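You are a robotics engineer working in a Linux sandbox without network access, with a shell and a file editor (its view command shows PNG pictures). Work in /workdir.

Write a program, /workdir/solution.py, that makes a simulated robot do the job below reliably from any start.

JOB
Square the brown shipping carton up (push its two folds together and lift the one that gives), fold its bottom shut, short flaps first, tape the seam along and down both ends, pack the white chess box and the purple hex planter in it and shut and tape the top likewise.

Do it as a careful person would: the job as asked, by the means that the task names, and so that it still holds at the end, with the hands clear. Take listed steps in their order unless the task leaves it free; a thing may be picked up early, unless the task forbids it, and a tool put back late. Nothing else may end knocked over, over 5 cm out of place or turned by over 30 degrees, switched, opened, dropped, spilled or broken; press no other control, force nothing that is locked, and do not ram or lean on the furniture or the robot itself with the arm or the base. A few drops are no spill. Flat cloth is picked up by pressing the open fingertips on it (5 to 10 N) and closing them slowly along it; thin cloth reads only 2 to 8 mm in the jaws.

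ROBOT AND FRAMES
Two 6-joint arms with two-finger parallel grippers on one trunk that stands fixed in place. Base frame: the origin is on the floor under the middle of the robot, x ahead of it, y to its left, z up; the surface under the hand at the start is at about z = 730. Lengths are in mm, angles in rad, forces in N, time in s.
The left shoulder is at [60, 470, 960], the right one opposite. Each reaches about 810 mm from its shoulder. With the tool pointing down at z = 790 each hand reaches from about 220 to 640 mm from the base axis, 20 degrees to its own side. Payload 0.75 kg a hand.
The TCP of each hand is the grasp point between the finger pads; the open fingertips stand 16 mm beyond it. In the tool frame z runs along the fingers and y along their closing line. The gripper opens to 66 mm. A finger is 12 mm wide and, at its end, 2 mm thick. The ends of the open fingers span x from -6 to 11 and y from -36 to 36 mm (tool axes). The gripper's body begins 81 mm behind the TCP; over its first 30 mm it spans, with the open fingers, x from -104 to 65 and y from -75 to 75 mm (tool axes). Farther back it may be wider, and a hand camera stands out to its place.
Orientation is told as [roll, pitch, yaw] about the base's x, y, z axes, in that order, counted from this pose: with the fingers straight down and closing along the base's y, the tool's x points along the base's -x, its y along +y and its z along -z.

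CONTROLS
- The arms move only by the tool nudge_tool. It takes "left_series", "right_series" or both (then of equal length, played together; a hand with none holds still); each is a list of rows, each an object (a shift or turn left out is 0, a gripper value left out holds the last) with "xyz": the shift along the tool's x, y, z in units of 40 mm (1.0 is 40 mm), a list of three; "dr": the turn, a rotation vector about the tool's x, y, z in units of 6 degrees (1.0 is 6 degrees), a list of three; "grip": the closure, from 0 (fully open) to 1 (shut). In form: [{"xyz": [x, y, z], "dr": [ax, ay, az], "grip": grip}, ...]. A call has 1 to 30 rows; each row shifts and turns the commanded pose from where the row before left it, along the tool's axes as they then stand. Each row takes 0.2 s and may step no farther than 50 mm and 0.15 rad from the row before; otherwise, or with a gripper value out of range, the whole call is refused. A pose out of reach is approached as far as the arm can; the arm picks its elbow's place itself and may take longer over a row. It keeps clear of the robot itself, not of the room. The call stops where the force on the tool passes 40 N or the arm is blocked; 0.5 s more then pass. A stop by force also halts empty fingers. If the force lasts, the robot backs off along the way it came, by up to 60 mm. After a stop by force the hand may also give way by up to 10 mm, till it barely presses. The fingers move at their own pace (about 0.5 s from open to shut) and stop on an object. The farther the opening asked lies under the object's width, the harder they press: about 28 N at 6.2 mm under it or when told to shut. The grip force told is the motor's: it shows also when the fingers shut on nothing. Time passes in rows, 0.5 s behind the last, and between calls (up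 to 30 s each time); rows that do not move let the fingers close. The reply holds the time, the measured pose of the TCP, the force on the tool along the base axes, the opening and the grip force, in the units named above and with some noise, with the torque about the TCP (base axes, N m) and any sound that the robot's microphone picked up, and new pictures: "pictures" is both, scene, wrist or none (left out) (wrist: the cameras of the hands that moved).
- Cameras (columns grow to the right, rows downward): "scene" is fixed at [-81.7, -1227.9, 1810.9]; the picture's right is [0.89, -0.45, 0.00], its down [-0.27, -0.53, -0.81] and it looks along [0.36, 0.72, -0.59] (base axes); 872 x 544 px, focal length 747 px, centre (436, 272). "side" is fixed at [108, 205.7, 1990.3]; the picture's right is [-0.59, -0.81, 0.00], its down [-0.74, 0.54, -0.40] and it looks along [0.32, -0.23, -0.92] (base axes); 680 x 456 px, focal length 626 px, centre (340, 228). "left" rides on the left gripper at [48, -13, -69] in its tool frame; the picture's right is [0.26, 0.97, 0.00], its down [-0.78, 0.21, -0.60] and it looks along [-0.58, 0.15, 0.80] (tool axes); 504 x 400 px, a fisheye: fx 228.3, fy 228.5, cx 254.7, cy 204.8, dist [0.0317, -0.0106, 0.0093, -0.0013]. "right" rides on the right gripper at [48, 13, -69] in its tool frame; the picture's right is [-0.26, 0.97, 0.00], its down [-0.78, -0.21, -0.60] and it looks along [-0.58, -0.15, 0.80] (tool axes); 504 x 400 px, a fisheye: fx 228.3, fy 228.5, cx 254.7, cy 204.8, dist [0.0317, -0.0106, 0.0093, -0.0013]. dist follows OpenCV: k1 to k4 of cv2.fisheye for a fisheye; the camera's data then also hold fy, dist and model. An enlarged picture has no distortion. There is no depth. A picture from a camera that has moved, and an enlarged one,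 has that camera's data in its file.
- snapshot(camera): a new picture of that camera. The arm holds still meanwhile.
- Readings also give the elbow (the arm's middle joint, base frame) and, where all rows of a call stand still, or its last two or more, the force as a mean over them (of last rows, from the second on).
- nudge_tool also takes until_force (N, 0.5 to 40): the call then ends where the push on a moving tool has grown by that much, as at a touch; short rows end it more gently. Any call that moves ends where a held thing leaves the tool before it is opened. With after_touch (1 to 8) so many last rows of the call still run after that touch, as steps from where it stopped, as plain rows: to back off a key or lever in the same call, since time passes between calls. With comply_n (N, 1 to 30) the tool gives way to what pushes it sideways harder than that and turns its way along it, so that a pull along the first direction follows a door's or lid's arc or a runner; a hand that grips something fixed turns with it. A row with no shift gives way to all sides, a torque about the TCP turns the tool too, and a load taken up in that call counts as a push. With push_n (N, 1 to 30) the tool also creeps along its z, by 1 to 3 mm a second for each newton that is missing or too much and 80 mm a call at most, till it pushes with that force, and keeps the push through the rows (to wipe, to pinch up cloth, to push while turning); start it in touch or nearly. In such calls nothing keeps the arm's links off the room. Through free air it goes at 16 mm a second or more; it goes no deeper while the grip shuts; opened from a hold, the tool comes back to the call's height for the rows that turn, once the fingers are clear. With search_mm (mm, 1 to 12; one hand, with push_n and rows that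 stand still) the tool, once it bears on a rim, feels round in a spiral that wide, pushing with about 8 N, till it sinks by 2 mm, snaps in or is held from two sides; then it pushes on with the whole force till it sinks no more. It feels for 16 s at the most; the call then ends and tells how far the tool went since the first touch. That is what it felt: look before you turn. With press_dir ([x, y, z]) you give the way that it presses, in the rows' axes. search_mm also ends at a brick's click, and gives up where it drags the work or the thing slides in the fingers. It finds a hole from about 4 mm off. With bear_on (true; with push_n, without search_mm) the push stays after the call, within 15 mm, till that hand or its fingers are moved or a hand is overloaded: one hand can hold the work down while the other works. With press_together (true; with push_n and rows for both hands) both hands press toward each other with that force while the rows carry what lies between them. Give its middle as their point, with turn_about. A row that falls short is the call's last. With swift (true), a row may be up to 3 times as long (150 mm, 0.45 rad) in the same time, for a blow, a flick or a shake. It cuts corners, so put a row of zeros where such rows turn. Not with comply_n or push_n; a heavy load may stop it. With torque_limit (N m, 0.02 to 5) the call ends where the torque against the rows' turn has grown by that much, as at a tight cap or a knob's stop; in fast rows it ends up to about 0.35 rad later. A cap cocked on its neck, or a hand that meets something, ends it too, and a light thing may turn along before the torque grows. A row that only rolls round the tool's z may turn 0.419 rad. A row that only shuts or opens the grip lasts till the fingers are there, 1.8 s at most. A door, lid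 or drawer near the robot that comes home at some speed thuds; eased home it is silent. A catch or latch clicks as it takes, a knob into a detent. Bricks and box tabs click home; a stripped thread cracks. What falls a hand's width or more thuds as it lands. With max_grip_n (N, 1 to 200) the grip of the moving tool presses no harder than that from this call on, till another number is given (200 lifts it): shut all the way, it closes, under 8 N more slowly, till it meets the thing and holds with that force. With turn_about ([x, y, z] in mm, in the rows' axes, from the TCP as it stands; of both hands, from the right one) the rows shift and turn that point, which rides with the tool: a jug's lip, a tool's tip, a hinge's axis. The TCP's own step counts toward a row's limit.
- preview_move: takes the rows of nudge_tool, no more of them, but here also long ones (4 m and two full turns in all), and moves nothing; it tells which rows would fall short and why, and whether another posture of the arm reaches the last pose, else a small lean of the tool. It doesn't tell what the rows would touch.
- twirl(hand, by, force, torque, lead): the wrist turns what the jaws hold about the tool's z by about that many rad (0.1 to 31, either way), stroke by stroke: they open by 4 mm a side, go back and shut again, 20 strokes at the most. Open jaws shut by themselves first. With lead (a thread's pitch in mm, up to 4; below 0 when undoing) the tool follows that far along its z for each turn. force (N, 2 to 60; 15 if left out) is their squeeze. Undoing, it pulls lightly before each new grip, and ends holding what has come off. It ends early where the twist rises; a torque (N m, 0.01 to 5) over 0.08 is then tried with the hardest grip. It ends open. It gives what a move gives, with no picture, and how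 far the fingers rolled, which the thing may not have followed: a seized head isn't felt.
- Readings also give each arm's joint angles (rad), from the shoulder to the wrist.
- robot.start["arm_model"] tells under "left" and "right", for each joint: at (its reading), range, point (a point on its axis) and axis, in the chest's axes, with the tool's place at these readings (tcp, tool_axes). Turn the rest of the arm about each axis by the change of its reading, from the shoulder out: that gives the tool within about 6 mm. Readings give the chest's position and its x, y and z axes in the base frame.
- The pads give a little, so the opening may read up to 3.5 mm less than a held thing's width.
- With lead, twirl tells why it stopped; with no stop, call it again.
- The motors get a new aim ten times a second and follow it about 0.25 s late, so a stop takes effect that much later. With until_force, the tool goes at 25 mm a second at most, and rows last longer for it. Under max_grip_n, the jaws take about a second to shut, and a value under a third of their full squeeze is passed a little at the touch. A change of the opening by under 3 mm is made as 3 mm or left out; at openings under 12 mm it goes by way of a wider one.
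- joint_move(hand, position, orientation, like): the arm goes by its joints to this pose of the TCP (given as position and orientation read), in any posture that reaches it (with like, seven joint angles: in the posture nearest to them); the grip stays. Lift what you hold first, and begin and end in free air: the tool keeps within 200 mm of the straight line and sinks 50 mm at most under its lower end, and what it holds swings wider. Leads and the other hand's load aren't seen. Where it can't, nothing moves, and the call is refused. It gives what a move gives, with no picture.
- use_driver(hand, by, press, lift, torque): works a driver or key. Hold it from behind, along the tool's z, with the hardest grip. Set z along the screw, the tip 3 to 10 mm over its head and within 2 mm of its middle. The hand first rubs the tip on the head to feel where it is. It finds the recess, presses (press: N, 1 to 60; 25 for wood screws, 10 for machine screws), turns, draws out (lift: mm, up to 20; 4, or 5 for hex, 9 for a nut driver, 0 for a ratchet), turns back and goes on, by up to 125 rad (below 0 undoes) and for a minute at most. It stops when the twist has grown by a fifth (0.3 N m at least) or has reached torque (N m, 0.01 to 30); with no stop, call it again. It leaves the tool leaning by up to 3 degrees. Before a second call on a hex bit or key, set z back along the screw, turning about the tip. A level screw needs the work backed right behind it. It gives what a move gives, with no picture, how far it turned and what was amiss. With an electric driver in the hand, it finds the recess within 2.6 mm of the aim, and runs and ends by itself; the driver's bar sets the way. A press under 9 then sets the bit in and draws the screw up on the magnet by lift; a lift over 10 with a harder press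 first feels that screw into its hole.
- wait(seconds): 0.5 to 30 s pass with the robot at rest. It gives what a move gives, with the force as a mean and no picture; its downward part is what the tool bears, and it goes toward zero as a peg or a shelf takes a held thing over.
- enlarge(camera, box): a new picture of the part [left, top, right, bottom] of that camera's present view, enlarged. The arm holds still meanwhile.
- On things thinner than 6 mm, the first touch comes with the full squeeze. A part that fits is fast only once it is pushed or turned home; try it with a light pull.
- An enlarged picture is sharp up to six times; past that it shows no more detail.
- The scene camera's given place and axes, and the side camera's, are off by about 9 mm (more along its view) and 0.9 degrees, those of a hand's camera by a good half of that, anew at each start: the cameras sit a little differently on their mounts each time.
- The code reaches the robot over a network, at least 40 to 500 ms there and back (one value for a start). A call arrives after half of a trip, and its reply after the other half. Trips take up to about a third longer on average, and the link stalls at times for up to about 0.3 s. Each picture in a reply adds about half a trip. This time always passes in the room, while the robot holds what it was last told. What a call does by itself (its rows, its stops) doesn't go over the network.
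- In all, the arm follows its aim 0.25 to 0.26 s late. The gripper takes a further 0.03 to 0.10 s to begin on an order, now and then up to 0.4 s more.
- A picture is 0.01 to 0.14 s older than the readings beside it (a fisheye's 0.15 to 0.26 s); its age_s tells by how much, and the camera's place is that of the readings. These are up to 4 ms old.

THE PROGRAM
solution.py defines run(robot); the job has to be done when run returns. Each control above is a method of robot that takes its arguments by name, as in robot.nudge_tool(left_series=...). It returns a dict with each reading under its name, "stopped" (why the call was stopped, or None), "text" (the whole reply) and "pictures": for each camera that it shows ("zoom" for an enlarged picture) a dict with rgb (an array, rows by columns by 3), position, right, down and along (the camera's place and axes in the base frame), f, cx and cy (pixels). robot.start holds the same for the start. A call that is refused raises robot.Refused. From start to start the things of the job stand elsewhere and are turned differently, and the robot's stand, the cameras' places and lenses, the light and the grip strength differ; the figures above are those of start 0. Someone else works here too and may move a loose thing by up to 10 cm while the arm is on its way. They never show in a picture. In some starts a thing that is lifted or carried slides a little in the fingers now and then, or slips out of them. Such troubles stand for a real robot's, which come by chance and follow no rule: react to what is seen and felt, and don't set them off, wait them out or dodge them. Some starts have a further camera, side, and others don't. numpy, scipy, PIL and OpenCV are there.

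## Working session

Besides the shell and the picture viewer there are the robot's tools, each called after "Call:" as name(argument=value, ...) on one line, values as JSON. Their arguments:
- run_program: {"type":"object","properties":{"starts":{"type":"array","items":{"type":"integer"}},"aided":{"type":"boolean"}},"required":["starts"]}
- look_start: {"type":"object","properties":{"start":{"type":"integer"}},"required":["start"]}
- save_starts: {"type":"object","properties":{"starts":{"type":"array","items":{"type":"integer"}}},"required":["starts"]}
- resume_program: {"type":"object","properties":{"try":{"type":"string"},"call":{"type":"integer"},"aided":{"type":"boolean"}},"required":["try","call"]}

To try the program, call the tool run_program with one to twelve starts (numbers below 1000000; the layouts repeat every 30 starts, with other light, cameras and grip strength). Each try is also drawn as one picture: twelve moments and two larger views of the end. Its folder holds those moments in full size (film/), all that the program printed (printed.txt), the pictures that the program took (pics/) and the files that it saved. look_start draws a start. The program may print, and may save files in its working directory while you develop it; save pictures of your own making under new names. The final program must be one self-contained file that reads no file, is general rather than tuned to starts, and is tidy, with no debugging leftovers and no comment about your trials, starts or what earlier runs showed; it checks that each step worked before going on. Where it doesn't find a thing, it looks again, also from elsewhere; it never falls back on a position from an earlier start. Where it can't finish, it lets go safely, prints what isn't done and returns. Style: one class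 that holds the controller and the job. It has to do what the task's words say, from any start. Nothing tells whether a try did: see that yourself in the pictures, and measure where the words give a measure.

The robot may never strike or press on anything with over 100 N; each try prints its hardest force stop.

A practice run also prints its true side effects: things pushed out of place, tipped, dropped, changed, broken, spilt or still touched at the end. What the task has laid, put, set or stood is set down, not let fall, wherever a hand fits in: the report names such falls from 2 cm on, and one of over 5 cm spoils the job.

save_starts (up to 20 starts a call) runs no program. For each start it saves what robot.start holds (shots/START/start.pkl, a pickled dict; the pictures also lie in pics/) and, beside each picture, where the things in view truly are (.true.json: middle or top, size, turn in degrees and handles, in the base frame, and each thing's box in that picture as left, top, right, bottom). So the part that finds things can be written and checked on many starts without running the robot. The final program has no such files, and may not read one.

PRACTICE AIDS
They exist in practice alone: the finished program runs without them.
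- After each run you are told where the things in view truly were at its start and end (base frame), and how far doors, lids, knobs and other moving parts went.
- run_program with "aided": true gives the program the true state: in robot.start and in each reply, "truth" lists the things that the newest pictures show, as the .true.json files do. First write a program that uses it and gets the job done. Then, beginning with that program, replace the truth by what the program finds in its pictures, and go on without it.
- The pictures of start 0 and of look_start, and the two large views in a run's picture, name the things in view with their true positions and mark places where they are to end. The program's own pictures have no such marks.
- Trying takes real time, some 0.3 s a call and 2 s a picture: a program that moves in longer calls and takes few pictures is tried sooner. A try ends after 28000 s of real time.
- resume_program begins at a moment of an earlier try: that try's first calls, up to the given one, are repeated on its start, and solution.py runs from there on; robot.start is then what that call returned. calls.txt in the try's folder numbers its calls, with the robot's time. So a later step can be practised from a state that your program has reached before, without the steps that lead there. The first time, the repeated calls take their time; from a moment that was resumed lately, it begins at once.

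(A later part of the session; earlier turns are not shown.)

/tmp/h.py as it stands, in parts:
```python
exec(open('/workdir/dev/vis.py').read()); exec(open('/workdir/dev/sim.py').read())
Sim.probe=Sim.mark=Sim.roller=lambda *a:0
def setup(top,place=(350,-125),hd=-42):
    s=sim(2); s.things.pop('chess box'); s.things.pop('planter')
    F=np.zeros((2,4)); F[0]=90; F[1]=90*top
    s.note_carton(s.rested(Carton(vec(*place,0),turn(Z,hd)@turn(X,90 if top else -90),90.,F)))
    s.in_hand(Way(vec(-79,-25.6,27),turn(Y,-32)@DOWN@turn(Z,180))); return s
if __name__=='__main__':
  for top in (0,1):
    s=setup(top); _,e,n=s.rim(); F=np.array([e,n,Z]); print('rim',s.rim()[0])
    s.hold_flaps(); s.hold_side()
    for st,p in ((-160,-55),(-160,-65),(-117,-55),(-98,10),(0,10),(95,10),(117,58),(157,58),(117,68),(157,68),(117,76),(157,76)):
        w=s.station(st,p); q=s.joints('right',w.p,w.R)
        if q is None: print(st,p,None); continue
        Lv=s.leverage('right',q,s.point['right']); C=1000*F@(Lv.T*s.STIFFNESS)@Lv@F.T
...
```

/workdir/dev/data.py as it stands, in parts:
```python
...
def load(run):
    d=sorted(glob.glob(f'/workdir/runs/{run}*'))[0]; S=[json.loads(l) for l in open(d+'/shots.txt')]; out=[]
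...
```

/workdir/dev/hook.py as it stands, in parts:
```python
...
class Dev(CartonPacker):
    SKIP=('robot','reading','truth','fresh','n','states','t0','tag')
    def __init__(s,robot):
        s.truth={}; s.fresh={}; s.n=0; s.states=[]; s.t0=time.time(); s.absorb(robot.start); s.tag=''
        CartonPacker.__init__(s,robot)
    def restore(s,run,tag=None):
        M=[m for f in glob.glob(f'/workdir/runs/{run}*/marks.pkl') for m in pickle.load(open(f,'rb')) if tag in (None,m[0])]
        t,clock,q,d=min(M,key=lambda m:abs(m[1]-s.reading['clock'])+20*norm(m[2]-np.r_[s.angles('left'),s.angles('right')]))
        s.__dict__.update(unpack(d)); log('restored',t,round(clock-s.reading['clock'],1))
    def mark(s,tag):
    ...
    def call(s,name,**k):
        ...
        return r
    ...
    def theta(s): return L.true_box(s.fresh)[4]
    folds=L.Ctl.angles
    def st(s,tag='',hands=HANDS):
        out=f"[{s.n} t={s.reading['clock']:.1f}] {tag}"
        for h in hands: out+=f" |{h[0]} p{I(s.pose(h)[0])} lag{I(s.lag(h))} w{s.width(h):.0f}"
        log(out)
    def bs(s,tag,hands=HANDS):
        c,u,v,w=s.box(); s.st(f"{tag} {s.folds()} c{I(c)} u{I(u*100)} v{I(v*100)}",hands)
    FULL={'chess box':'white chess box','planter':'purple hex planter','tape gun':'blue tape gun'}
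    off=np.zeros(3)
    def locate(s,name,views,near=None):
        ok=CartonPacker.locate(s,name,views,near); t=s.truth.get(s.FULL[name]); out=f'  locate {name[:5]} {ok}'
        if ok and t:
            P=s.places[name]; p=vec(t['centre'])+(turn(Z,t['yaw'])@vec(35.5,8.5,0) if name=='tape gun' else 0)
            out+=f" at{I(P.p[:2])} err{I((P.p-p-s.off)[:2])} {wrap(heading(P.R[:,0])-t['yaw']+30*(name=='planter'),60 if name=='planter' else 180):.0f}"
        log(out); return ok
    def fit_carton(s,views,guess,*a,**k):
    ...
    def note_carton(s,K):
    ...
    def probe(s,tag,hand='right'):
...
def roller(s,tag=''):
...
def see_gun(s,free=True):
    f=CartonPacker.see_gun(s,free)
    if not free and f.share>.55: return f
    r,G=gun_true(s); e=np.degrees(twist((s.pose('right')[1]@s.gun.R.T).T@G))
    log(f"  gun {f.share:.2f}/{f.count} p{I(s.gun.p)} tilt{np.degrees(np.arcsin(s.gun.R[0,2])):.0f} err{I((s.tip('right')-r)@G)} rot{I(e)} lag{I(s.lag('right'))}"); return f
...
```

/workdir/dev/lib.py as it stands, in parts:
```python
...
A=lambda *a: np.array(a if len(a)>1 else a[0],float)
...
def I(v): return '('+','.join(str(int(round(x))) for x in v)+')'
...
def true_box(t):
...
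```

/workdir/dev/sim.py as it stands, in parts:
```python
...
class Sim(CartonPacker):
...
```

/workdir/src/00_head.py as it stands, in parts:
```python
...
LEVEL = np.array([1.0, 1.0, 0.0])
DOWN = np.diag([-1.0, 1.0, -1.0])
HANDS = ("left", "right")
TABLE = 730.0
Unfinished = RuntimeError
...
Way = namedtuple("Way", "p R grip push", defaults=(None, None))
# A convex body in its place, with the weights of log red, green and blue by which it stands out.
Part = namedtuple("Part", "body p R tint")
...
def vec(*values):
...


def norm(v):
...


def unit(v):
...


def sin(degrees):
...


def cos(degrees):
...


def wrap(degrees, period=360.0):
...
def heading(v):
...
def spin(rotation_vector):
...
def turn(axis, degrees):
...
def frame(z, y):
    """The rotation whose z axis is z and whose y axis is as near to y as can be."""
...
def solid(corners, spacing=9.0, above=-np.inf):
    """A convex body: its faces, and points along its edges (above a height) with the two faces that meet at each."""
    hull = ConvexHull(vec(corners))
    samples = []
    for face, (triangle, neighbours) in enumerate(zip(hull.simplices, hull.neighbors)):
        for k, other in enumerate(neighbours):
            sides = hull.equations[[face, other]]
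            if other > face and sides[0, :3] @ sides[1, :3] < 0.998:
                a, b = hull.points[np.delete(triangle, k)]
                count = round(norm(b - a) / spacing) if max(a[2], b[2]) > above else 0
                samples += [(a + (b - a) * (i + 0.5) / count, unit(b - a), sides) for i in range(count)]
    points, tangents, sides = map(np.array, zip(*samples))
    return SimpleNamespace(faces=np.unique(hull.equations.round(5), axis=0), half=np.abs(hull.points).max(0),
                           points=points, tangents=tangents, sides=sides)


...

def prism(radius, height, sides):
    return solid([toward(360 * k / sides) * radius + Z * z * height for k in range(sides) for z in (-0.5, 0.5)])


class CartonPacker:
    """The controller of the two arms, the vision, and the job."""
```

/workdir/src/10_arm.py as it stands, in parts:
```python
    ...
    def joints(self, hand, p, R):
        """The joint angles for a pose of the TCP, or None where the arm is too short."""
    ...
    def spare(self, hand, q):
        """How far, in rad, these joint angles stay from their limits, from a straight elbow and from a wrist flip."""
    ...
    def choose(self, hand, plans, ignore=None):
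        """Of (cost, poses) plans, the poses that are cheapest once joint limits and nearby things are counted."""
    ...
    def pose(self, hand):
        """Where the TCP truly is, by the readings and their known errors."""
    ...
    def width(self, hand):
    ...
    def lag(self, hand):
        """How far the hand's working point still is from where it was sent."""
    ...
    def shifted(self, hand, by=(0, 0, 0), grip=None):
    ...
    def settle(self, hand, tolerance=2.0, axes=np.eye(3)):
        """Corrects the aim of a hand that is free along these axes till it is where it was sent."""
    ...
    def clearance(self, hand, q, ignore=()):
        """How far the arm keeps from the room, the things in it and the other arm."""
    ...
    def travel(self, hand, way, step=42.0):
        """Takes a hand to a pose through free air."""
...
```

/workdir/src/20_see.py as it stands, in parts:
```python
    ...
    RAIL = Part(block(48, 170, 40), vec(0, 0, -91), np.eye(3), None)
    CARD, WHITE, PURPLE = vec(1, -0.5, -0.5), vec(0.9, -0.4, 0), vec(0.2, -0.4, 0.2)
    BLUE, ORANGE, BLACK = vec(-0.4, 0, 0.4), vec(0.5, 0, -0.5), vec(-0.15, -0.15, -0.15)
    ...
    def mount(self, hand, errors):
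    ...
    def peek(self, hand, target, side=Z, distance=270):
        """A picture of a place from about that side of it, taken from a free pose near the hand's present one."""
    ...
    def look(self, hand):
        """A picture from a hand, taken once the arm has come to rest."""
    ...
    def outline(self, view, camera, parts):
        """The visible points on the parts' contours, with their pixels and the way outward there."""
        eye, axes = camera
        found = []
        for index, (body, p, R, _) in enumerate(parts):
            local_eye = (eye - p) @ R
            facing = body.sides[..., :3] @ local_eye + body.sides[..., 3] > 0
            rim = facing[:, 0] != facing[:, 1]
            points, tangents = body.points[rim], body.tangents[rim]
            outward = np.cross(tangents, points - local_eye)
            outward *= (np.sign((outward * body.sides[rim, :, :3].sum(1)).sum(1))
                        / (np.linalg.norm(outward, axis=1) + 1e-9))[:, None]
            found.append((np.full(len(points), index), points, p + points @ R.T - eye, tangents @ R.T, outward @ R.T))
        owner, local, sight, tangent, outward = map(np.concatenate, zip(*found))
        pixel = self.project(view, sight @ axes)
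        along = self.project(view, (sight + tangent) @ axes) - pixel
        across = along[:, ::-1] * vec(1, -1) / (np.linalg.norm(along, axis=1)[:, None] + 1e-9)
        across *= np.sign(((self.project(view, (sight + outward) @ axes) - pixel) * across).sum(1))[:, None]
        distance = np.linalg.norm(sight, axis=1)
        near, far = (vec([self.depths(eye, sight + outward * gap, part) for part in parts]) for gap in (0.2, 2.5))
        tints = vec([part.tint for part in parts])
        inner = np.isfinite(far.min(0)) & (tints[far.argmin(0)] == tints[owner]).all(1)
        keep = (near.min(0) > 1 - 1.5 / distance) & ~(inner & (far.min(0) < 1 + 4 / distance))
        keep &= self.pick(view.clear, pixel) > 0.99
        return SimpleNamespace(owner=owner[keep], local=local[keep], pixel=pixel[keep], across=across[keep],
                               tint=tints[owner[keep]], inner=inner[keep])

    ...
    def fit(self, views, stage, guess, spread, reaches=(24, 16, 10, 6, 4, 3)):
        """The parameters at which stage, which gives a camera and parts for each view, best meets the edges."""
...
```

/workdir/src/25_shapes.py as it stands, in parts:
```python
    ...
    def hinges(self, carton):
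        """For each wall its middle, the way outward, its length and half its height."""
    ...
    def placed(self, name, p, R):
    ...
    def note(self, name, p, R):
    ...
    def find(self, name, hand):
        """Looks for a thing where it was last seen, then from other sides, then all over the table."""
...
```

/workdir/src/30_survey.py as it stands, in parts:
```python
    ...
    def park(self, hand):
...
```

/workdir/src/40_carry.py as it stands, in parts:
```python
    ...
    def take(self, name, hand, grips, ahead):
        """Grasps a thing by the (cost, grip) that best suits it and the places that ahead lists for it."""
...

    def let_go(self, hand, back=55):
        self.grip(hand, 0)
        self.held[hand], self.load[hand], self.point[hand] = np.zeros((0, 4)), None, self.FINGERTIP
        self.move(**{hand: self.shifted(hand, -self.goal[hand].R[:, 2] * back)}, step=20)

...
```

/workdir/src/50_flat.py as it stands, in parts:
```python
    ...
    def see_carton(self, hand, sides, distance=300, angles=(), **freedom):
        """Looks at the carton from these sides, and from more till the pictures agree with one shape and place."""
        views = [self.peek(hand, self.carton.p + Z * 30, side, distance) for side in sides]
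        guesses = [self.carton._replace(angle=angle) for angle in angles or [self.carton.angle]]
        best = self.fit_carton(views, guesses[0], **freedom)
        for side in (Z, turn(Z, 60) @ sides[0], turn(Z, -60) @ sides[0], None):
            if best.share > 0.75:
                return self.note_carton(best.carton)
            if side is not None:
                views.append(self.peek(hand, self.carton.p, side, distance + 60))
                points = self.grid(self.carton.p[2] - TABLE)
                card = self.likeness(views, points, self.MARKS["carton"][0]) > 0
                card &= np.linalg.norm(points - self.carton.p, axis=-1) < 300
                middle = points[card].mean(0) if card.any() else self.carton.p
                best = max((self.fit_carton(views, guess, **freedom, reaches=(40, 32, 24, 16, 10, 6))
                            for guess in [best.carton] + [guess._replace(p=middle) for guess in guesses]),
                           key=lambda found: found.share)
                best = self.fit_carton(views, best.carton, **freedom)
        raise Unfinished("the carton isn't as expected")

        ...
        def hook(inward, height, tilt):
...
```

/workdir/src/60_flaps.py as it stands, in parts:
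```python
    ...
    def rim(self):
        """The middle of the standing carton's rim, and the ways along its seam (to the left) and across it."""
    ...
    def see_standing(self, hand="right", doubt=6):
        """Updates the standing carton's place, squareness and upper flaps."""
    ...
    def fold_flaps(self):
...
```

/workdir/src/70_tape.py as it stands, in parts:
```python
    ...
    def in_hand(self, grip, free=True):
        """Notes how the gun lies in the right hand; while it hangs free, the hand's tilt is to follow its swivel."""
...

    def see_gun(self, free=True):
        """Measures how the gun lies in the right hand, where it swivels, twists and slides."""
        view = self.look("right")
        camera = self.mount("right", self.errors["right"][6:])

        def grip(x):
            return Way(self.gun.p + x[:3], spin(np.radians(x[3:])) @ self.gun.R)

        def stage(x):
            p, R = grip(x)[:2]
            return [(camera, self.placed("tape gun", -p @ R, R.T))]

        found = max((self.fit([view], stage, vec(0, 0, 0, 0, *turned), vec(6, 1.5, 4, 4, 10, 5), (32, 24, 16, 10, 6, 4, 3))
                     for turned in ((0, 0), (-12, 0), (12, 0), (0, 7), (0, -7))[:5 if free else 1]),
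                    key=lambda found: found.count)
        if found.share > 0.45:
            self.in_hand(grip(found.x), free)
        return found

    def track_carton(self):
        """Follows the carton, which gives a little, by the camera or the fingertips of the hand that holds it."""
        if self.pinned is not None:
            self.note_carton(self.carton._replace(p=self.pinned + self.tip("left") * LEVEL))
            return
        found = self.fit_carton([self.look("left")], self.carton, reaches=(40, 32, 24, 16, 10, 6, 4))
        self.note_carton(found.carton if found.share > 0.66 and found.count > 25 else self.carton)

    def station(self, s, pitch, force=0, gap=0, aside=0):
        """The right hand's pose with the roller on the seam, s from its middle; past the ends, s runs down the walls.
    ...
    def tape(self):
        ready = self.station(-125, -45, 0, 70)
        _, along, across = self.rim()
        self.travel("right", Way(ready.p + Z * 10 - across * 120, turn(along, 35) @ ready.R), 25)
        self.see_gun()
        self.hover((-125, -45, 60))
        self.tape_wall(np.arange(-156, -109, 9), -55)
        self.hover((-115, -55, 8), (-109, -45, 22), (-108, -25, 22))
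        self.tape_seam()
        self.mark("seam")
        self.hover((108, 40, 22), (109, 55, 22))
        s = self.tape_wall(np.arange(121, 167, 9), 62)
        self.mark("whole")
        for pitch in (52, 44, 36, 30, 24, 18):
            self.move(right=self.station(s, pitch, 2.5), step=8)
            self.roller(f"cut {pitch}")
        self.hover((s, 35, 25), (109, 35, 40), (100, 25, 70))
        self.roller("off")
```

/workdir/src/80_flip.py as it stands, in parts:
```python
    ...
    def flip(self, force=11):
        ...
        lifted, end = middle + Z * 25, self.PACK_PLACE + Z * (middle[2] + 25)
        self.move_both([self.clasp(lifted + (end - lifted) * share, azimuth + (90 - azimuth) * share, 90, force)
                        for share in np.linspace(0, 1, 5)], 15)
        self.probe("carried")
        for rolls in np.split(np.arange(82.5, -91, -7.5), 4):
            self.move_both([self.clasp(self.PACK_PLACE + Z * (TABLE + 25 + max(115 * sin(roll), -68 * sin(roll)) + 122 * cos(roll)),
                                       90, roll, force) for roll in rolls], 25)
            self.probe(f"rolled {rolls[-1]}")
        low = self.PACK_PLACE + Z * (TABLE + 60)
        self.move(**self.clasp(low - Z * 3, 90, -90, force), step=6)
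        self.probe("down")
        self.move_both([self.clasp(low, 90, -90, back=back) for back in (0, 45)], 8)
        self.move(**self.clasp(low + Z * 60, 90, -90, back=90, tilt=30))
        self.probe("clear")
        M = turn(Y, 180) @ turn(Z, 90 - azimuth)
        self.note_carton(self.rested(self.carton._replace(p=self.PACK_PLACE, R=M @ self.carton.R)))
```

```bash
cd /workdir; grep -v '^  gun' runs/082_start2/log.txt | sed 's/ err([-0-9,]*)//; s/ ax-*[0-9]*//' | cut -c1-190 | awk 'NR>6'
```

```text
-138 rol(-122,1,-26) lag(3,-2,1) tr(-6,-3,-4) F3.2 g-54 c(2,1) B[97 102 84 91] t50 R2
-129 rol(-122,-3,-17) lag(3,0,0) tr(-6,-3,-3) F3.1 g-53 c(2,0) B[97 102 84 91] t51 R3
  carton 0.75/65 at(349,-114,851) az-41 w89 (90,90,86,89)(0,0,0,0) 0.7 true w89 B[97 102 84 91] T[0 0 1 ?]
touch rol(-97,0,12) lag(3,-2,-1) tr(5,12,3) g11 c(2,1) B[98 103 90 91] t51 R0
-98 rol(-97,2,11) lag(2,-3,-1) tr(6,10,3) g10 c(2,1) B[102 109 91 91] t51 R1
-85 rol(-79,-2,11) lag(-2,0,-1) tr(5,10,3) g10 c(2,1) B[103 111 91 92] t51 R2
-72 rol(-66,-2,11) lag(-2,0,-2) tr(4,10,3) g10 c(2,1) B[103 111 91 92] t51 R3
-59 rol(-56,-2,11) lag(-1,0,-1) tr(3,10,3) g10 c(2,1) B[103 111 91 92] t51 R3
-46 rol(-41,-3,11) lag(0,1,-1) tr(3,11,3) g10 c(2,1) B[103 111 91 92] t50 R4
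-33 rol(-25,-2,11) lag(-4,0,0) tr(0,11,3) g10 c(2,1) B[104 111 91 92] t50 R5
-20 rol(-17,1,11) lag(2,-4,-2) tr(2,8,3) g10 c(2,1) B[104 111 91 92] t50 R5
-7 rol(-2,0,11) lag(0,-1,-1) tr(2,8,3) g9 c(2,1) B[104 111 91 92] t50 R6
6 rol(13,2,11) lag(0,-2,-1) tr(1,6,3) g10 c(-2,0) B[104 110 91 92] t50 R7
19 rol(23,0,11) lag(1,-1,-2) tr(2,6,3) g10 c(-2,0) B[104 110 91 92] t50 R8
32 rol(39,0,11) lag(0,1,-2) tr(2,6,3) g10 c(-2,0) B[104 110 91 92] t50 R9
45 rol(52,0,11) lag(-1,0,-2) tr(1,6,3) g10 c(-2,0) B[104 110 91 92] t50 R9
58 rol(65,-1,11) lag(1,1,-2) tr(2,6,3) g10 c(-2,0) B[104 110 91 92] t50 R10
71 rol(78,1,11) lag(1,1,-2) tr(3,7,3) g10 c(-2,0) B[104 110 91 92] t50 R11
77 rol(87,1,11) lag(-2,-1,-2) tr(2,6,3) g10 c(-2,0) B[104 110 91 92] t50 R11
83 rol(93,0,11) lag(-1,-1,-2) tr(1,5,3) g10 c(-2,0) B[104 110 91 92] t50 R12
89 rol(95,0,11) lag(1,-1,-3) tr(2,5,3) g10 c(-2,0) B[104 110 91 92] t50 R12
[101 t=574.6] ==== seam (real 178)
touch rol(126,-3,-14) lag(-2,2,-2) tr(4,-2,2) F-0.3 g64 c(-2,0) B[103 109 91 91] t50 R0
121 rol(122,-1,-13) lag(6,-1,-8) tr(2,-3,-3) F-2.1 g63 c(-2,0) B[103 109 91 91] t50 R1
130 rol(123,-3,-25) lag(6,0,-5) tr(1,-2,-6) F-2.6 g61 c(-2,0) B[103 109 91 91] t50 R2
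139 rol(122,-2,-34) lag(4,-1,-1) tr(2,-3,-6) F-3.1 g61 c(-3,0) B[103 109 91 91] t49 R2
148 rol(122,-1,-41) lag(4,0,-3) tr(3,-3,-8) F-3.1 g60 c(-3,0) B[103 108 91 91] t49 R3
[121 t=599.0] ==== whole (real 212)
cut 52 rol(121,2,-43) lag(9,-2,1) tr(3,-3,-8) F-2.4 g50 c(-3,0) B[103 108 91 91] t49 R3
cut 44 rol(122,2,-43) lag(12,-2,-1) tr(3,-3,-8) F-2.4 g41 c(-3,0) B[102 108 91 91] t49 R3
    heard: snap t=604.3
cut 36 rol(125,2,-42) lag(9,-4,-1) tr(3,-3,-8) F-3.2 g33 c(-3,0) B[102 108 91 91] t49 R3
cut 30 rol(127,2,-41) lag(8,-5,-2) tr(3,-3,-8) F-3.5 g27 c(-3,0) B[102 108 91 91] t49 R3
cut 24 rol(131,3,-40) lag(7,-6,-3) tr(3,-3,-8) F-3.4 g20 c(-3,0) B[102 108 91 91] t49 R3
cut 18 rol(134,0,-40) lag(4,-5,-1) tr(3,-3,-8) F-3.5 g14 c(-3,0) B[102 108 91 91] t49 R3
off rol(107,2,79) lag(7,0,2) tr(0,0,0) g20 c(-3,0) B[102 107 91 91] t49 R3
  locate tape  True at(659,-487) 1
  carton 0.86/293 at(347,-110,853) az-41 w89 (89,90,83,85)(0,0,0,0) 0.8 true w89 B[101 106 91 91] T[0 0 -0 ?]
[142 t=644.1] ==== taped (real 256)
[150 t=670.4] near w89 B[101 106 91 91] T[0 0 -0 ?] c(350,-119,851) u(75,-67,0) v(0,0,-100) |l p(302,16,842) lag(0,0,-1) w66 |r p(392,-237,840) lag(1,0,1) w66
[152 t=672.2] touch w89 B[101 106 91 91] T[0 0 -0 ?] c(349,-119,851) u(74,-67,0) v(0,0,-100) |l p(305,4,841) lag(0,-1,0) w66 |r p(390,-224,840) lag(0,1,1) w65
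[154 t=674.1] squeezed w89 B[101 106 91 91] T[0 0 -0 ?] c(348,-115,853) u(76,-65,0) v(0,-1,-100) |l p(304,2,843) lag(1,1,-2) w66 |r p(391,-218,843) lag(-2,-6,-2) w66
[156 t=678.2] carried w89 B[101 106 91 91] T[0 0 -0 ?] c(382,-9,880) u(58,-81,1) v(0,-1,-100) |l p(363,114,870) lag(5,6,-4) w66 |r p(395,-118,870) lag(-3,-2,-4) w66
[158 t=680.9] rolled 45.0 w89 B[100 106 91 91] T[0 0 -0 0] c(368,-8,926) u(42,-80,43) v(71,0,-70) |l p(362,114,909) lag(14,5,1) w66 |r p(390,-116,929) lag(3,-3,-3) w66
[160 t=684.5] rolled 0.0 w89 B[100 105 91 91] T[0 0 -0 0] c(362,-6,874) u(-1,-78,62) v(100,-1,0) |l p(374,114,858) lag(9,3,7) w66 |r p(379,-112,893) lag(3,-5,-4) w66
[162 t=688.3] rolled -45.0 w89 B[100 105 91 91] T[0 0 -0 0] c(370,-4,878) u(-46,-77,44) v(72,-3,70) |l p(394,115,880) lag(-6,3,-1) w66 |r p(373,-111,905) lag(-2,-8,-8) w66
[164 t=690.9] rolled -90.0 w89 B[99 105 91 91] T[0 0 -0 0] c(380,-4,805) u(-64,-76,-3) v(1,-4,100) |l p(393,115,830) lag(-1,4,-7) w66 |r p(362,-110,827) lag(6,-9,-4) w66
    STOP t=693.7 stopped in row 6 (right hand): the force on the tool passed its limit at 40 N (the readings are from after the
[166 t=693.7] down w89 B[99 104 91 91] T[0 0 -0 0] c(381,-3,782) u(-65,-76,0) v(0,0,100) |l p(395,117,802) lag(0,0,0) w66 |r p(361,-107,806) lag(0,0,0) w66
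[169 t=698.1] clear w89 B[99 104 91 91] T[0 0 -0 0] c(382,-6,782) u(-65,-76,0) v(0,0,100) |l p(393,207,861) lag(-1,1,-9) w66 |r p(367,-206,861) lag(0,-2,-8) w66
[169 t=698.1] ==== flipped (real 303)
  carton 0.81/713 at(379,1,785) az-131 w89 (89,90,86,87)(0,3,3,0) 0.3 true w89 B[99 104 91 91] T[0 0 -0 0] (10 fits)
[184 t=732.8] end (real 323)
```

View /workdir/runs/082_start2/film.png

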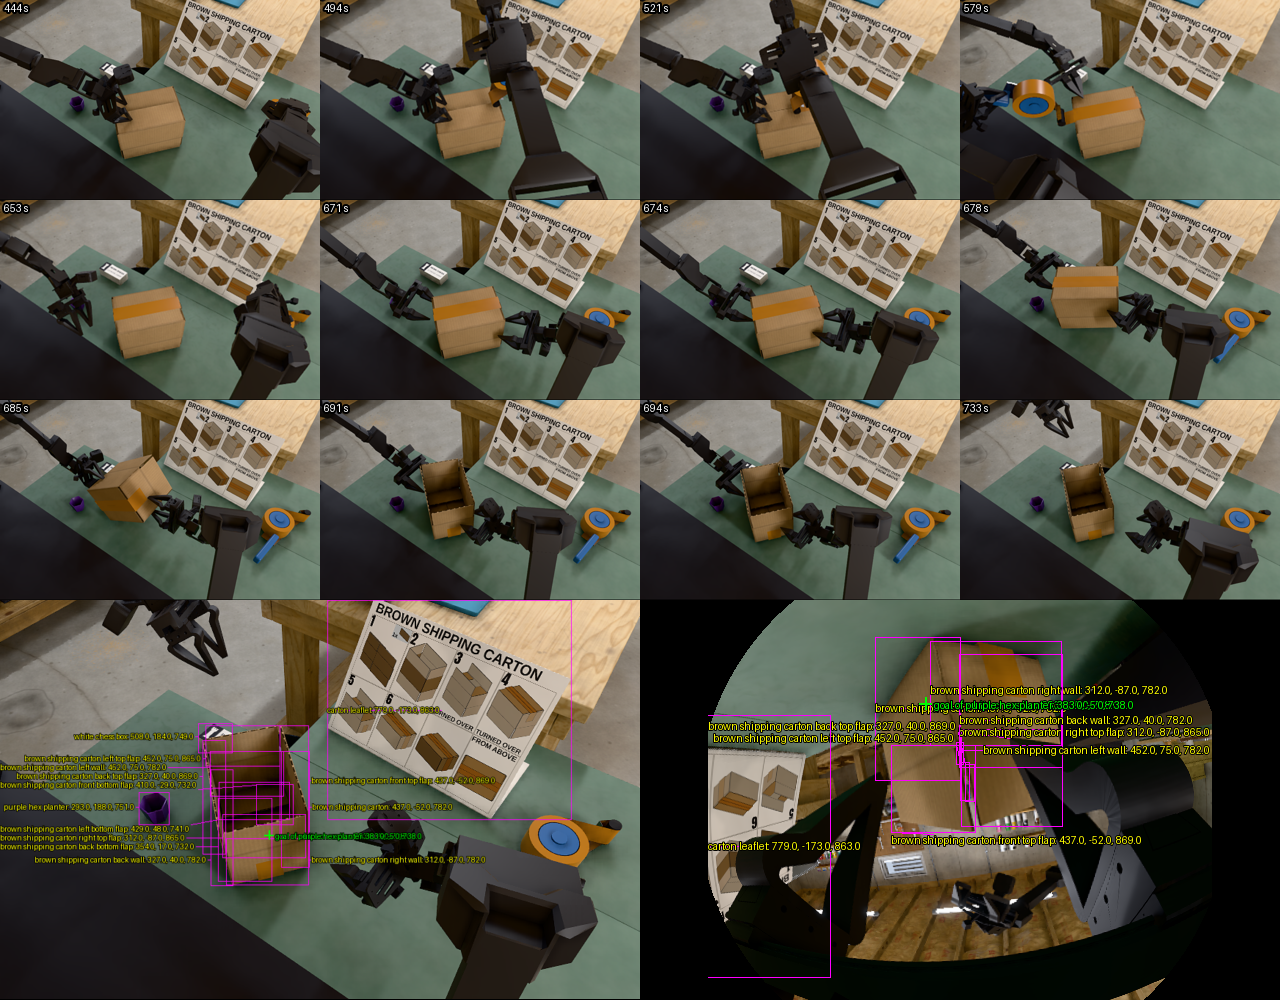

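```bash
cd /workdir
python - <<'E'
p='src/80_flip.py'; s=open(p).read()
s=s.replace("TABLE + 60)","TABLE + 70)")
open(p,'w').write(s)

p='src/20_see.py'; s=open(p).read()
s=s.replace("vec(0.9, -0.4, 0), vec(0.2","vec(0.3, -0.15, 0.4), vec(0.2")
s=s.replace('''        for index, (body, p, R, _) in enumerate(parts):
            local_eye''','''        for index, (body, p, R, tint) in enumerate(parts):
            if tint is None:
                continue
            local_eye''')
s=s.replace("tints = vec([part.tint for part in parts])","tints = vec([np.zeros(3) if part.tint is None else part.tint for part in parts])")
open(p,'w').write(s)

p='src/00_head.py'; s=open(p).read()
s=s.replace("# A convex body in its place, with the weights of log red, green and blue by which it stands out.","# A convex body in its place, with the weights of log red, green and blue by which it stands out (None: it only hides).")
s=s.replace("half=np.abs(hull.points).max(0),","half=np.abs(hull.points).max(0), corners=hull.points,")
s=s.replace('''def prism(''','''def hiding(parts):
    return [part._replace(tint=None) for part in parts]


def prism(''')
open(p,'w').write(s)

p='src/50_flat.py'; s=open(p).read()
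s=s.replace('''        best = self.fit_carton(views, guesses[0], **freedom)
''','''        best = self.fit_carton(views, guesses[0], **freedom, reaches=(36, 24, 16, 10, 6, 4, 3))
''')
open(p,'w').write(s)

p='src/40_carry.py'; s=open(p).read()
s=s.replace('''    def let_go(''','''    def see_held(self, name, hand, view, grip, spread, turns=((0, 0),)):
        """How a thing lies in a hand, where it swivels, twists and slides; None if the picture doesn't show it."""
        camera = self.mount(hand, self.errors[hand][6:])

        def made(x):
            return Way(grip.p + x[:3], spin(np.radians(x[3:])) @ grip.R)

        def stage(x):
            p, R = made(x)[:2]
            return [(camera, self.placed(name, -p @ R, R.T))]

        found = max((self.fit([view], stage, vec(0, 0, 0, 0, *turned), vec(spread), (32, 24, 16, 10, 6, 4, 3))
                     for turned in turns), key=lambda found: found.count)
        self.last = found
        return made(found.x) if found.share > 0.45 else None

    def let_go(''')
open(p,'w').write(s)

p='src/70_tape.py'; s=open(p).read()
a=s.index('    def see_gun'); b=s.index('    def track_carton')
s=s[:a]+'''    def see_gun(self, free=True):
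        turns = ((0, 0), (-12, 0), (12, 0), (0, 7), (0, -7))[:5 if free else 1]
        self.in_hand(self.see_held("tape gun", "right", self.look("right"), self.gun, (6, 1.5, 4, 4, 10, 5), turns)
                     or self.gun, free)

'''+s[b:]
s=s.replace('''        for pitch in (52, 44, 36, 30, 24, 18):
            self.move(right=self.station(s, pitch, 2.5), step=8)
            self.roller(f"cut {pitch}")
''','''        for pitch in (50, 42, 36, 30, 24):
            if not any("snap" in sound for sound in self.sounds):
                self.move(right=self.station(s, pitch, 2.5), step=8)
''')
open(p,'w').write(s)

p='dev/hook.py'; s=open(p).read()
s=s.replace("f=CartonPacker.see_gun(s,free)\n","CartonPacker.see_gun(s,free); f=s.last\n")
s=s.replace("SKIP=('robot',","SKIP=('last','robot',")
s+='''
def item(s,name,tag=''):
    s.call('snapshot',camera='scene'); t=s.truth[s.FULL[name]]; p,u,v,w=L.true_box(s.truth)[:4]; _,e,n=s.rim(); e=unit(u*LEVEL)*np.sign(u@e); n=np.cross(e,Z); F=np.array([e,n,Z]); o=p*LEVEL+Z*730
    log(f"[{s.n} t={s.reading['clock']:.1f}] {tag} {name[:5]}{I(F@(A(t['centre'])-o))} yaw{wrap(t['yaw']-heading(e),180):.0f} tilt{t.get('tilt',0):.0f}{'' if s.FULL[name] in s.fresh else '?'} tcp{I(F@(s.pose('left')[0]-o-s.off))} lag{I(F@s.lag('left'))} w{s.width('left'):.0f} c{I(F[:2]@(p+s.off-s.carton.p))} {s.folds()}")
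Dev.item=item
'''
open(p,'w').write(s)
E
cat > src/85_pack.py <<'E'

    # ------------------------------------------------------------------ packing

    def packing_grips(self, name):
        """Grips at a thing's top that leave room for the hand, which has to lean to get between the flaps."""
        yaws, offset, height, tilt = (((0, 180), -38, 43, 5) if name == "chess box" else (range(0, 360, 60), 4, 42, 22))
        return [Way(turn(Z, yaw) @ vec(offset, 0, height), turn(Z, yaw) @ turn(Y, tilt) @ turn(Z, 180) @ DOWN) for yaw in yaws]

    def far_side(self):
        """The way from the carton's middle to the long wall that lies away from the left arm."""
        across = self.rim()[2]
        return across * np.sign(across @ (self.carton.p - self.SHOULDER["left"]))

    def dip(self, from_wall, height, along=0):
        """The left hand's pose over the carton's floor, with its camera side low, this far from the far wall."""
        far = self.far_side()
        return Way(self.carton.p * LEVEL + far * (self.WIDTH / 2 - from_wall) + self.rim()[1] * along + Z * (TABLE + height),
                   frame(far * sin(22) - Z * cos(22), np.cross(Z, far)))

    def see_packed(self, name, guess):
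        """Notes where a thing lies in the carton; tells whether the pictures show it there."""
        views = []
        for side in (Z, Z + 0.25 * self.rim()[1], Z - 0.25 * self.rim()[1]):
            views.append(self.peek("left", self.carton.p, side, 230))
            self.note_carton(self.fit_carton(views, self.carton).carton)
            cameras = [self.camera(view.hand, view.q) for view in views]

            def stage(x):
                parts = self.placed(name, guess.p + x[:3], turn(Z, x[3]) @ guess.R) + hiding(self.things["carton"])
                return [(camera, parts) for camera in cameras]

            found = self.fit(views, stage, np.zeros(4), vec(10, 10, 3, 8), (16, 12, 8, 5, 3))
            self.last = found
            if found.share > 0.55 and found.count > 10:
                self.places[name] = Way(guess.p + found.x[:3], turn(Z, found.x[3]) @ guess.R)
                return True
        return False

    def pack(self, name, floor):
        """Sets a thing down in the middle of the carton, where the short flaps will pass it."""
        self.find(name, "left")
        camera_side = heading(-self.far_side())
        grips = [(abs(wrap(heading(self.places[name].R @ grip.R[:, 0]) - camera_side)), grip) for grip in self.packing_grips(name)]
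        grip, lifted = self.take(name, "left", grips, lambda place: [(0, [Way(place.p + Z * 50, place.R)])])
        self.move(left=lifted, step=15)
        self.item(name, "lifted")
        self.travel("left", self.dip(60, 275), 25)
        view = self.look("left")
        self.note_carton(self.fit_carton([view], self.carton).carton)
        seen = self.see_held(name, "left", view, grip, (4, 1.5, 3, 3, 8, 4))
        log("held", self.last.share, self.last.count, self.last.x)
        grip = seen or grip
        R = self.dip(0, 0).R @ grip.R.T
        corners = np.vstack([part.p + part.body.corners @ part.R.T for part in self.placed(name, -R @ grip.p, R)])
        reach, along = corners @ self.far_side(), -corners.mean(0) @ self.rim()[1]
        from_wall, height = max(reach.max() + 2, 38), max(floor - TABLE - corners[:, 2].min() - 1, 74)
        log("plan", reach.min(), reach.max(), along, from_wall, height)
        self.move(left=self.dip(from_wall + 6, 262, along), step=15)
        self.settle("left", 1.5)
        self.item(name, "above")
        self.move(left=[self.dip(from_wall + 6, 185, along), self.dip(from_wall, 148, along)], step=12)
        self.settle("left", 1.5)
        self.item(name, "in")
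        self.move(left=self.dip(from_wall, height + 12, along), step=10)
        self.item(name, "low")
        self.move(left=self.dip(from_wall, height, along), step=4)
        self.item(name, "down")
        p, hand = self.pose("left")
        self.grip("left", 0)
        self.item(name, "open")
        self.move(left=self.shifted("left", Z * 130), step=20)
        self.let_go("left", 10)
        guess = Way((p - hand @ grip.R.T @ grip.p) * LEVEL + Z * floor, turn(Z, heading(hand @ grip.R[0])))
        ok = self.see_packed(name, guess)
        log("packed", ok, self.last.share, self.last.count, self.last.x, self.places[name].p)
        self.item(name, "left")

    def place_carton(self):
        """Drags the carton by an upright flap to where the gun reaches all of its seam."""
        for _ in range(6):
            by, off = wrap(self.WORK_HEADING - heading(self.carton.R[:, 0]), 180), (self.WORK_PLACE - self.carton.p) * LEVEL
            if abs(by) < 4 and norm(off) < 14:
                return
            plans = []
            for (middle, out, length, half), side, tilt, turned in product(
                    self.hinges(self.carton), (1, -1), (-15, 0, 15), {by, wrap(by + 180) if abs(by) > 60 else by}):
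                spot, R = middle + Z * (half + 24) - self.carton.p, turn(out, tilt) @ frame(-Z, side * out)
                drag = [Way(self.carton.p + off * share + turn(Z, turned * share) @ spot + Z * 3, turn(Z, turned * share) @ R)
                        for share in np.linspace(0, 1, 7)]
                plans.append((abs(tilt) + abs(turned) / 10 - length / 5,
                              [Way(drag[0].p + Z * 90, R, 0.3), Way(drag[0].p - Z * 3, R), *drag]))
            above, pinch, *drag = self.choose("right", plans)
            self.travel("right", above)
            self.settle("right")
            self.move(right=pinch, step=15)
            self.grip("right", 1)
            self.probe("pinched")
            self.move(right=drag, step=10)
            self.probe("dragged")
            self.move(right=self.shifted("right", -Z * 3))
            self.grip("right", 0.3)
            self.move(right=self.shifted("right", Z * 90))
            self.note_carton(self.carton._replace(p=self.carton.p + off, R=drag[-1].R @ pinch.R.T @ self.carton.R))
            self.see_standing()
        raise Unfinished("the carton can't be brought to its place")
E
tools/build; cat > /tmp/f.py <<'E'
exec(open('/tmp/h.py').read().split("if __name__")[0])
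log=print; Sim.item=lambda *a:0
def sh(s,name,hand,view,grip,*a): s.last=SimpleNamespace(share=1,count=1,x=0); return grip
Sim.see_held=sh; Sim.see_packed=lambda *a:True
for spots in ((290,510),(510,290)):
  s=setup(1,(382,-4),49); s.held['right']=np.zeros((0,4)); s.load['right']=None; s.point['right']=s.FINGERTIP
  s.note_carton(s.carton._replace(flaps=s.carton.flaps*vec(1,0)[:,None]))
  s.note('chess box',vec(spots[0],195,TABLE),turn(Z,90)); s.note('planter',vec(spots[1],195,TABLE),np.eye(3))
  mv=s.move
  def move(**k):
    out=''
    for h in HANDS:
        if h in k:
            W=k[h] if isinstance(k[h],list) else [k[h]]
            Q=vec([s.joints(h,w.p,w.R) for w in W]); out+=f" |{h[0]} {W[-1].p.round()} q{Q[-1].round(2)} sp{s.spare(h,Q):.2f} cl{s.clearance(h,Q,('carton',)).min():.0f} x{W[-1].R[:,0].round(2)}"
    if spots[0]==290 or 'right' not in k: print(out)
    return mv(**k)
  s.move=move
  s.pack('chess box',734); s.pack('planter',772); s.park('left'); s.place_carton(); print(s.robot.t)
E
python /tmp/f.py
```

```text
1601 solution.py
 |l [268. 257. 893.] q[ 0.48 -0.15  2.46  0.77  0.73  0.42] sp0.58 cl53 x[-0.87 -0.41  0.26]
 |l [290. 162. 828.] q[ 0.9   0.31  2.    0.08  0.77 -0.72] sp0.62 cl29 x[ 0.    1.   -0.09]
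 |l [290. 160. 809.] q[ 0.9   0.35  2.    0.08  0.72 -0.73] sp0.57 cl21 x[ 0.    1.   -0.09]
 |l [290. 157. 773.] q[ 0.91  0.45  2.01  0.09  0.62 -0.73] sp0.47 cl-4 x[ 0.    1.   -0.09]
 |l [290. 157. 773.] q[ 0.91  0.45  2.01  0.09  0.62 -0.73] sp0.47 cl-4 x[ 0.    1.   -0.09]
 |l [290. 157. 823.] q[ 0.91  0.33  1.98  0.08  0.76 -0.72] sp0.61 cl39 x[ 0.    1.   -0.09]
 |l [ 390.  -11. 1005.] q[ 1.01  0.56  0.98 -0.11  1.23  0.31] sp0.58 cl116 x[-0.7   0.61 -0.37]Traceback (most recent call last):
  File "/tmp/f.py", line 19, in <module>
    s.pack('chess box',734); s.pack('planter',772); s.park('left'); s.place_carton(); print(s.robot.t)
    ~~~~~~^^^^^^^^^^^^^^^^^
  File "/workdir/solution.py", line 1544, in pack
    log("held", self.last.share, self.last.count, self.last.x)
    ^^^
NameError: name 'log' is not defined
```

```bash
cd /workdir; sed -i 's/^log=print;/import builtins; builtins.log=print;/' /tmp/f.py; python /tmp/f.py | cut -c1-120
```

```text
 |l [268. 257. 893.] q[ 0.48 -0.15  2.46  0.77  0.73  0.42] sp0.58 cl53 x[-0.87 -0.41  0.26]
 |l [290. 162. 828.] q[ 0.9   0.31  2.    0.08  0.77 -0.72] sp0.62 cl29 x[ 0.    1.   -0.09]
 |l [290. 160. 809.] q[ 0.9   0.35  2.    0.08  0.72 -0.73] sp0.57 cl21 x[ 0.    1.   -0.09]
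 |l [290. 157. 773.] q[ 0.91  0.45  2.01  0.09  0.62 -0.73] sp0.47 cl-4 x[ 0.    1.   -0.09]
 |l [290. 157. 773.] q[ 0.91  0.45  2.01  0.09  0.62 -0.73] sp0.47 cl-4 x[ 0.    1.   -0.09]
 |l [290. 157. 823.] q[ 0.91  0.33  1.98  0.08  0.76 -0.72] sp0.61 cl39 x[ 0.    1.   -0.09]
 |l [ 390.  -11. 1005.] q[ 1.01  0.56  0.98 -0.11  1.23  0.31] sp0.58 cl116 x[-0.7   0.61 -0.37]
held 1 1 0
plan -92.20271204503183 33.84976412325522 2.8970539091193095e-15 38 74
 |l [402. -21. 992.] q[ 1.    0.63  0.9  -0.11  1.24  0.3 ] sp0.50 cl163 x[-0.7   0.61 -0.37]
 |l [406. -25. 878.] q[ 0.99  0.72  1.13 -0.13  0.93  0.34] sp0.50 cl73 x[-0.7   0.61 -0.37]
 |l [406. -25. 816.] q[ 0.99  0.81  1.19 -0.15  0.78  0.36] sp0.42 cl11 x[-0.7   0.61 -0.37]
 |l [406. -25. 804.] q[ 0.99  0.83  1.19 -0.15  0.76  0.37] sp0.40 cl-1 x[-0.7   0.61 -0.37]
 |l [406. -25. 804.] q[ 0.99  0.83  1.19 -0.15  0.76  0.37] sp0.40 cl-1 x[-0.7   0.61 -0.37]
 |l [406. -25. 934.] q[ 0.99  0.67  1.02 -0.12  1.08  0.32] sp0.55 cl129 x[-0.7   0.61 -0.37]
 |l [406. -25. 934.] q[ 0.99  0.67  1.02 -0.12  1.08  0.32] sp0.55 cl129 x[-0.7   0.61 -0.37]
 |l [403. -23. 943.] q[ 1.    0.65  1.03 -0.12  1.09  0.32] sp0.57 cl173 x[-0.7   0.61 -0.37]
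packed True 1 1 0 [290. 195. 730.]
 |l [475. 211. 906.] q[ 0.58  0.5   1.37 -0.05  1.24 -0.31] sp0.69 cl121 x[-0.62  0.79 -0.01]
 |l [498. 216. 823.] q[ 0.44  0.53  1.69  0.37  0.64 -0.87] sp0.49 cl37 x[-0.46  0.8  -0.37]
 |l [501. 210. 805.] q[ 0.45  0.58  1.67  0.38  0.61 -0.88] sp0.46 cl18 x[-0.46  0.8  -0.37]
 |l [508. 198. 772.] q[ 0.47  0.68  1.62  0.4   0.56 -0.89] sp0.41 cl-15 x[-0.46  0.8  -0.37]
 |l [508. 198. 772.] q[ 0.47  0.68  1.62  0.4   0.56 -0.89] sp0.41 cl-15 x[-0.46  0.8  -0.37]
 |l [508. 198. 822.] q[ 0.47  0.58  1.6   0.34  0.66 -0.82] sp0.51 cl44 x[-0.46  0.8  -0.37]
 |l [ 390.  -11. 1005.] q[ 1.01  0.56  0.98 -0.11  1.23  0.31] sp0.58 cl103 x[-0.7   0.61 -0.37]
held 1 1 0
plan -23.599999999999987 31.600000000000012 2.7283898483110107e-15 38 83.0
 |l [402. -21. 992.] q[ 1.    0.63  0.9  -0.11  1.24  0.3 ] sp0.50 cl175 x[-0.7   0.61 -0.37]
 |l [406. -25. 878.] q[ 0.99  0.72  1.13 -0.13  0.93  0.34] sp0.50 cl100 x[-0.7   0.61 -0.37]
 |l [406. -25. 825.] q[ 0.99  0.79  1.18 -0.14  0.8   0.36] sp0.43 cl47 x[-0.7   0.61 -0.37]
 |l [406. -25. 813.] q[ 0.99  0.81  1.19 -0.15  0.78  0.37] sp0.41 cl35 x[-0.7   0.61 -0.37]
 |l [406. -25. 813.] q[ 0.99  0.81  1.19 -0.15  0.78  0.37] sp0.41 cl35 x[-0.7   0.61 -0.37]
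 |l [406. -25. 943.] q[ 0.99  0.67  1.   -0.12  1.1   0.31] sp0.55 cl165 x[-0.7   0.61 -0.37]
 |l [406. -25. 943.] q[ 0.99  0.67  1.   -0.12  1.1   0.31] sp0.55 cl165 x[-0.7   0.61 -0.37]
 |l [403. -23. 952.] q[ 1.    0.65  1.01 -0.12  1.12  0.31] sp0.57 cl173 x[-0.7   0.61 -0.37]
packed True 1 1 0 [510. 195. 730.]
 |l [ 330.  470. 1050.] q[-0.   -0.29  1.91 -0.    1.52 -0.  ] sp0.68 cl224 x[-1.  0.  0.]
 |r [436. -51. 950.] q[ 0.84  0.85  0.59  0.    1.7  -0.02] sp0.19 cl148 x[-0.66 -0.75  0.  ]
 |r [436. -51. 857.] q[ 0.84  0.87  0.88  0.    1.4  -0.02] sp0.36 cl111 x[-0.66 -0.75  0.  ]
 |r [436. -51. 857.] q[ 0.84  0.87  0.88 -0.    1.4  -0.02] sp0.36 cl111 x[-0.66 -0.75 -0.  ]
 |r [398. -72. 860.] q[ 0.87  0.69  1.2   0.    1.26 -1.54] sp0.36 cl114 x[ 0.74 -0.67  0.  ]
 |r [398. -72. 857.] q[ 0.87  0.69  1.2   0.    1.25 -1.54] sp0.53 cl111 x[ 0.74 -0.67  0.  ]
 |r [398. -72. 857.] q[ 0.87  0.69  1.2   0.    1.25 -1.54] sp0.53 cl111 x[ 0.74 -0.67  0.  ]
 |r [398. -72. 947.] q[ 0.87  0.62  1.02  0.    1.5  -1.54] sp0.60 cl177 x[ 0.74 -0.67  0.  ]
 |r [ 235. -124.  992.] q[ 1.36  0.17  1.67 -0.52  1.46  0.03] sp0.68 cl125 x[-0.18 -0.97  0.16]
 |r [ 374. -224.  996.] q[ 0.52  0.15  1.63  0.31  1.39 -1.22] sp0.81 cl202 x[ 0.09 -0.96 -0.27]
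100.99999999999996
 |l [469. 246. 891.] q[0.32 0.29 1.88 0.7  0.72 0.8 ] sp0.57 cl102 x[-0.6  -0.73  0.31]
 |l [510. 162. 828.] q[ 0.57  0.78  1.14  0.08  1.17 -1.03] sp0.44 cl45 x[ 0.    1.   -0.09]
 |l [510. 160. 809.] q[ 0.58  0.81  1.15  0.08  1.13 -1.03] sp0.41 cl26 x[ 0.    1.   -0.09]
 |l [510. 157. 773.] q[ 0.58  0.88  1.15  0.08  1.07 -1.03] sp0.34 cl-4 x[ 0.    1.   -0.09]
 |l [510. 157. 773.] q[ 0.58  0.88  1.15  0.08  1.07 -1.03] sp0.34 cl-4 x[ 0.    1.   -0.09]
 |l [510. 157. 823.] q[ 0.58  0.8   1.12  0.08  1.17 -1.02] sp0.42 cl39 x[ 0.    1.   -0.09]
 |l [ 390.  -11. 1005.] q[ 1.01  0.56  0.98 -0.11  1.23  0.31] sp0.51 cl129 x[-0.7   0.61 -0.37]
held 1 1 0
plan -92.20271204503183 33.84976412325522 2.8970539091193095e-15 38 74
 |l [402. -21. 992.] q[ 1.    0.63  0.9  -0.11  1.24  0.3 ] sp0.50 cl163 x[-0.7   0.61 -0.37]
 |l [406. -25. 878.] q[ 0.99  0.72  1.13 -0.13  0.93  0.34] sp0.50 cl73 x[-0.7   0.61 -0.37]
 |l [406. -25. 816.] q[ 0.99  0.81  1.19 -0.15  0.78  0.36] sp0.42 cl11 x[-0.7   0.61 -0.37]
 |l [406. -25. 804.] q[ 0.99  0.83  1.19 -0.15  0.76  0.37] sp0.40 cl-1 x[-0.7   0.61 -0.37]
 |l [406. -25. 804.] q[ 0.99  0.83  1.19 -0.15  0.76  0.37] sp0.40 cl-1 x[-0.7   0.61 -0.37]
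 |l [406. -25. 934.] q[ 0.99  0.67  1.02 -0.12  1.08  0.32] sp0.55 cl129 x[-0.7   0.61 -0.37]
 |l [406. -25. 934.] q[ 0.99  0.67  1.02 -0.12  1.08  0.32] sp0.55 cl129 x[-0.7   0.61 -0.37]
 |l [403. -23. 943.] q[ 1.    0.65  1.03 -0.12  1.09  0.32] sp0.57 cl173 x[-0.7   0.61 -0.37]
packed True 1 1 0 [510. 195. 730.]
 |l [268. 226. 906.] q[ 0.83 -0.01  2.12  0.07  1.   -0.15] sp0.85 cl66 x[-0.59  0.8  -0.04]
 |l [302. 216. 823.] q[ 0.59  0.27  2.14  0.56  0.78 -1.91] sp0.63 cl37 x[ 0.46  0.8  -0.37]
 |l [299. 210. 805.] q[ 0.61  0.32  2.15  0.6   0.73 -1.94] sp0.58 cl18 x[ 0.46  0.8  -0.37]
 |l [292. 198. 772.] q[ 0.65  0.42  2.15  0.68  0.63 -2.01] sp0.48 cl-15 x[ 0.46  0.8  -0.37]
 |l [292. 198. 772.] q[ 0.65  0.42  2.15  0.68  0.63 -2.01] sp0.48 cl-15 x[ 0.46  0.8  -0.37]
 |l [292. 198. 822.] q[ 0.65  0.28  2.14  0.57  0.76 -1.87] sp0.61 cl44 x[ 0.46  0.8  -0.37]
 |l [ 390.  -11. 1005.] q[ 1.01  0.56  0.98 -0.11  1.23  0.31] sp0.58 cl63 x[-0.7   0.61 -0.37]
held 1 1 0
plan -23.599999999999994 31.60000000000001 -2.9525708411159944e-15 38 83.0
 |l [402. -21. 992.] q[ 1.    0.63  0.9  -0.11  1.24  0.3 ] sp0.50 cl175 x[-0.7   0.61 -0.37]
 |l [406. -25. 878.] q[ 0.99  0.72  1.13 -0.13  0.93  0.34] sp0.50 cl100 x[-0.7   0.61 -0.37]
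 |l [406. -25. 825.] q[ 0.99  0.79  1.18 -0.14  0.8   0.36] sp0.43 cl47 x[-0.7   0.61 -0.37]
 |l [406. -25. 813.] q[ 0.99  0.81  1.19 -0.15  0.78  0.37] sp0.41 cl35 x[-0.7   0.61 -0.37]
 |l [406. -25. 813.] q[ 0.99  0.81  1.19 -0.15  0.78  0.37] sp0.41 cl35 x[-0.7   0.61 -0.37]
 |l [406. -25. 943.] q[ 0.99  0.67  1.   -0.12  1.1   0.31] sp0.55 cl165 x[-0.7   0.61 -0.37]
 |l [406. -25. 943.] q[ 0.99  0.67  1.   -0.12  1.1   0.31] sp0.55 cl165 x[-0.7   0.61 -0.37]
 |l [403. -23. 952.] q[ 1.    0.65  1.01 -0.12  1.12  0.31] sp0.57 cl173 x[-0.7   0.61 -0.37]
packed True 1 1 0 [290. 195. 730.]
 |l [ 330.  470. 1050.] q[-0.   -0.29  1.91 -0.    1.52 -0.  ] sp0.68 cl224 x[-1.  0.  0.]
103.79999999999994
```

```bash
cd /workdir; cat > tests/t.py <<'E'
def test(c):
    c.restore('082_start2','flipped'); c.park('right'); c.see_standing('left')
    c.pack('chess box',734); c.mark('chess'); c.pack('planter',772); c.park('left'); c.see_standing(); c.mark('packed')
    c.place_carton(); c.mark('placed'); c.item('planter'); c.item('chess box')
    c.fold_flaps(); c.mark('folded')
E
tools/build tests/t.py
```

```text
1708 solution.py
```

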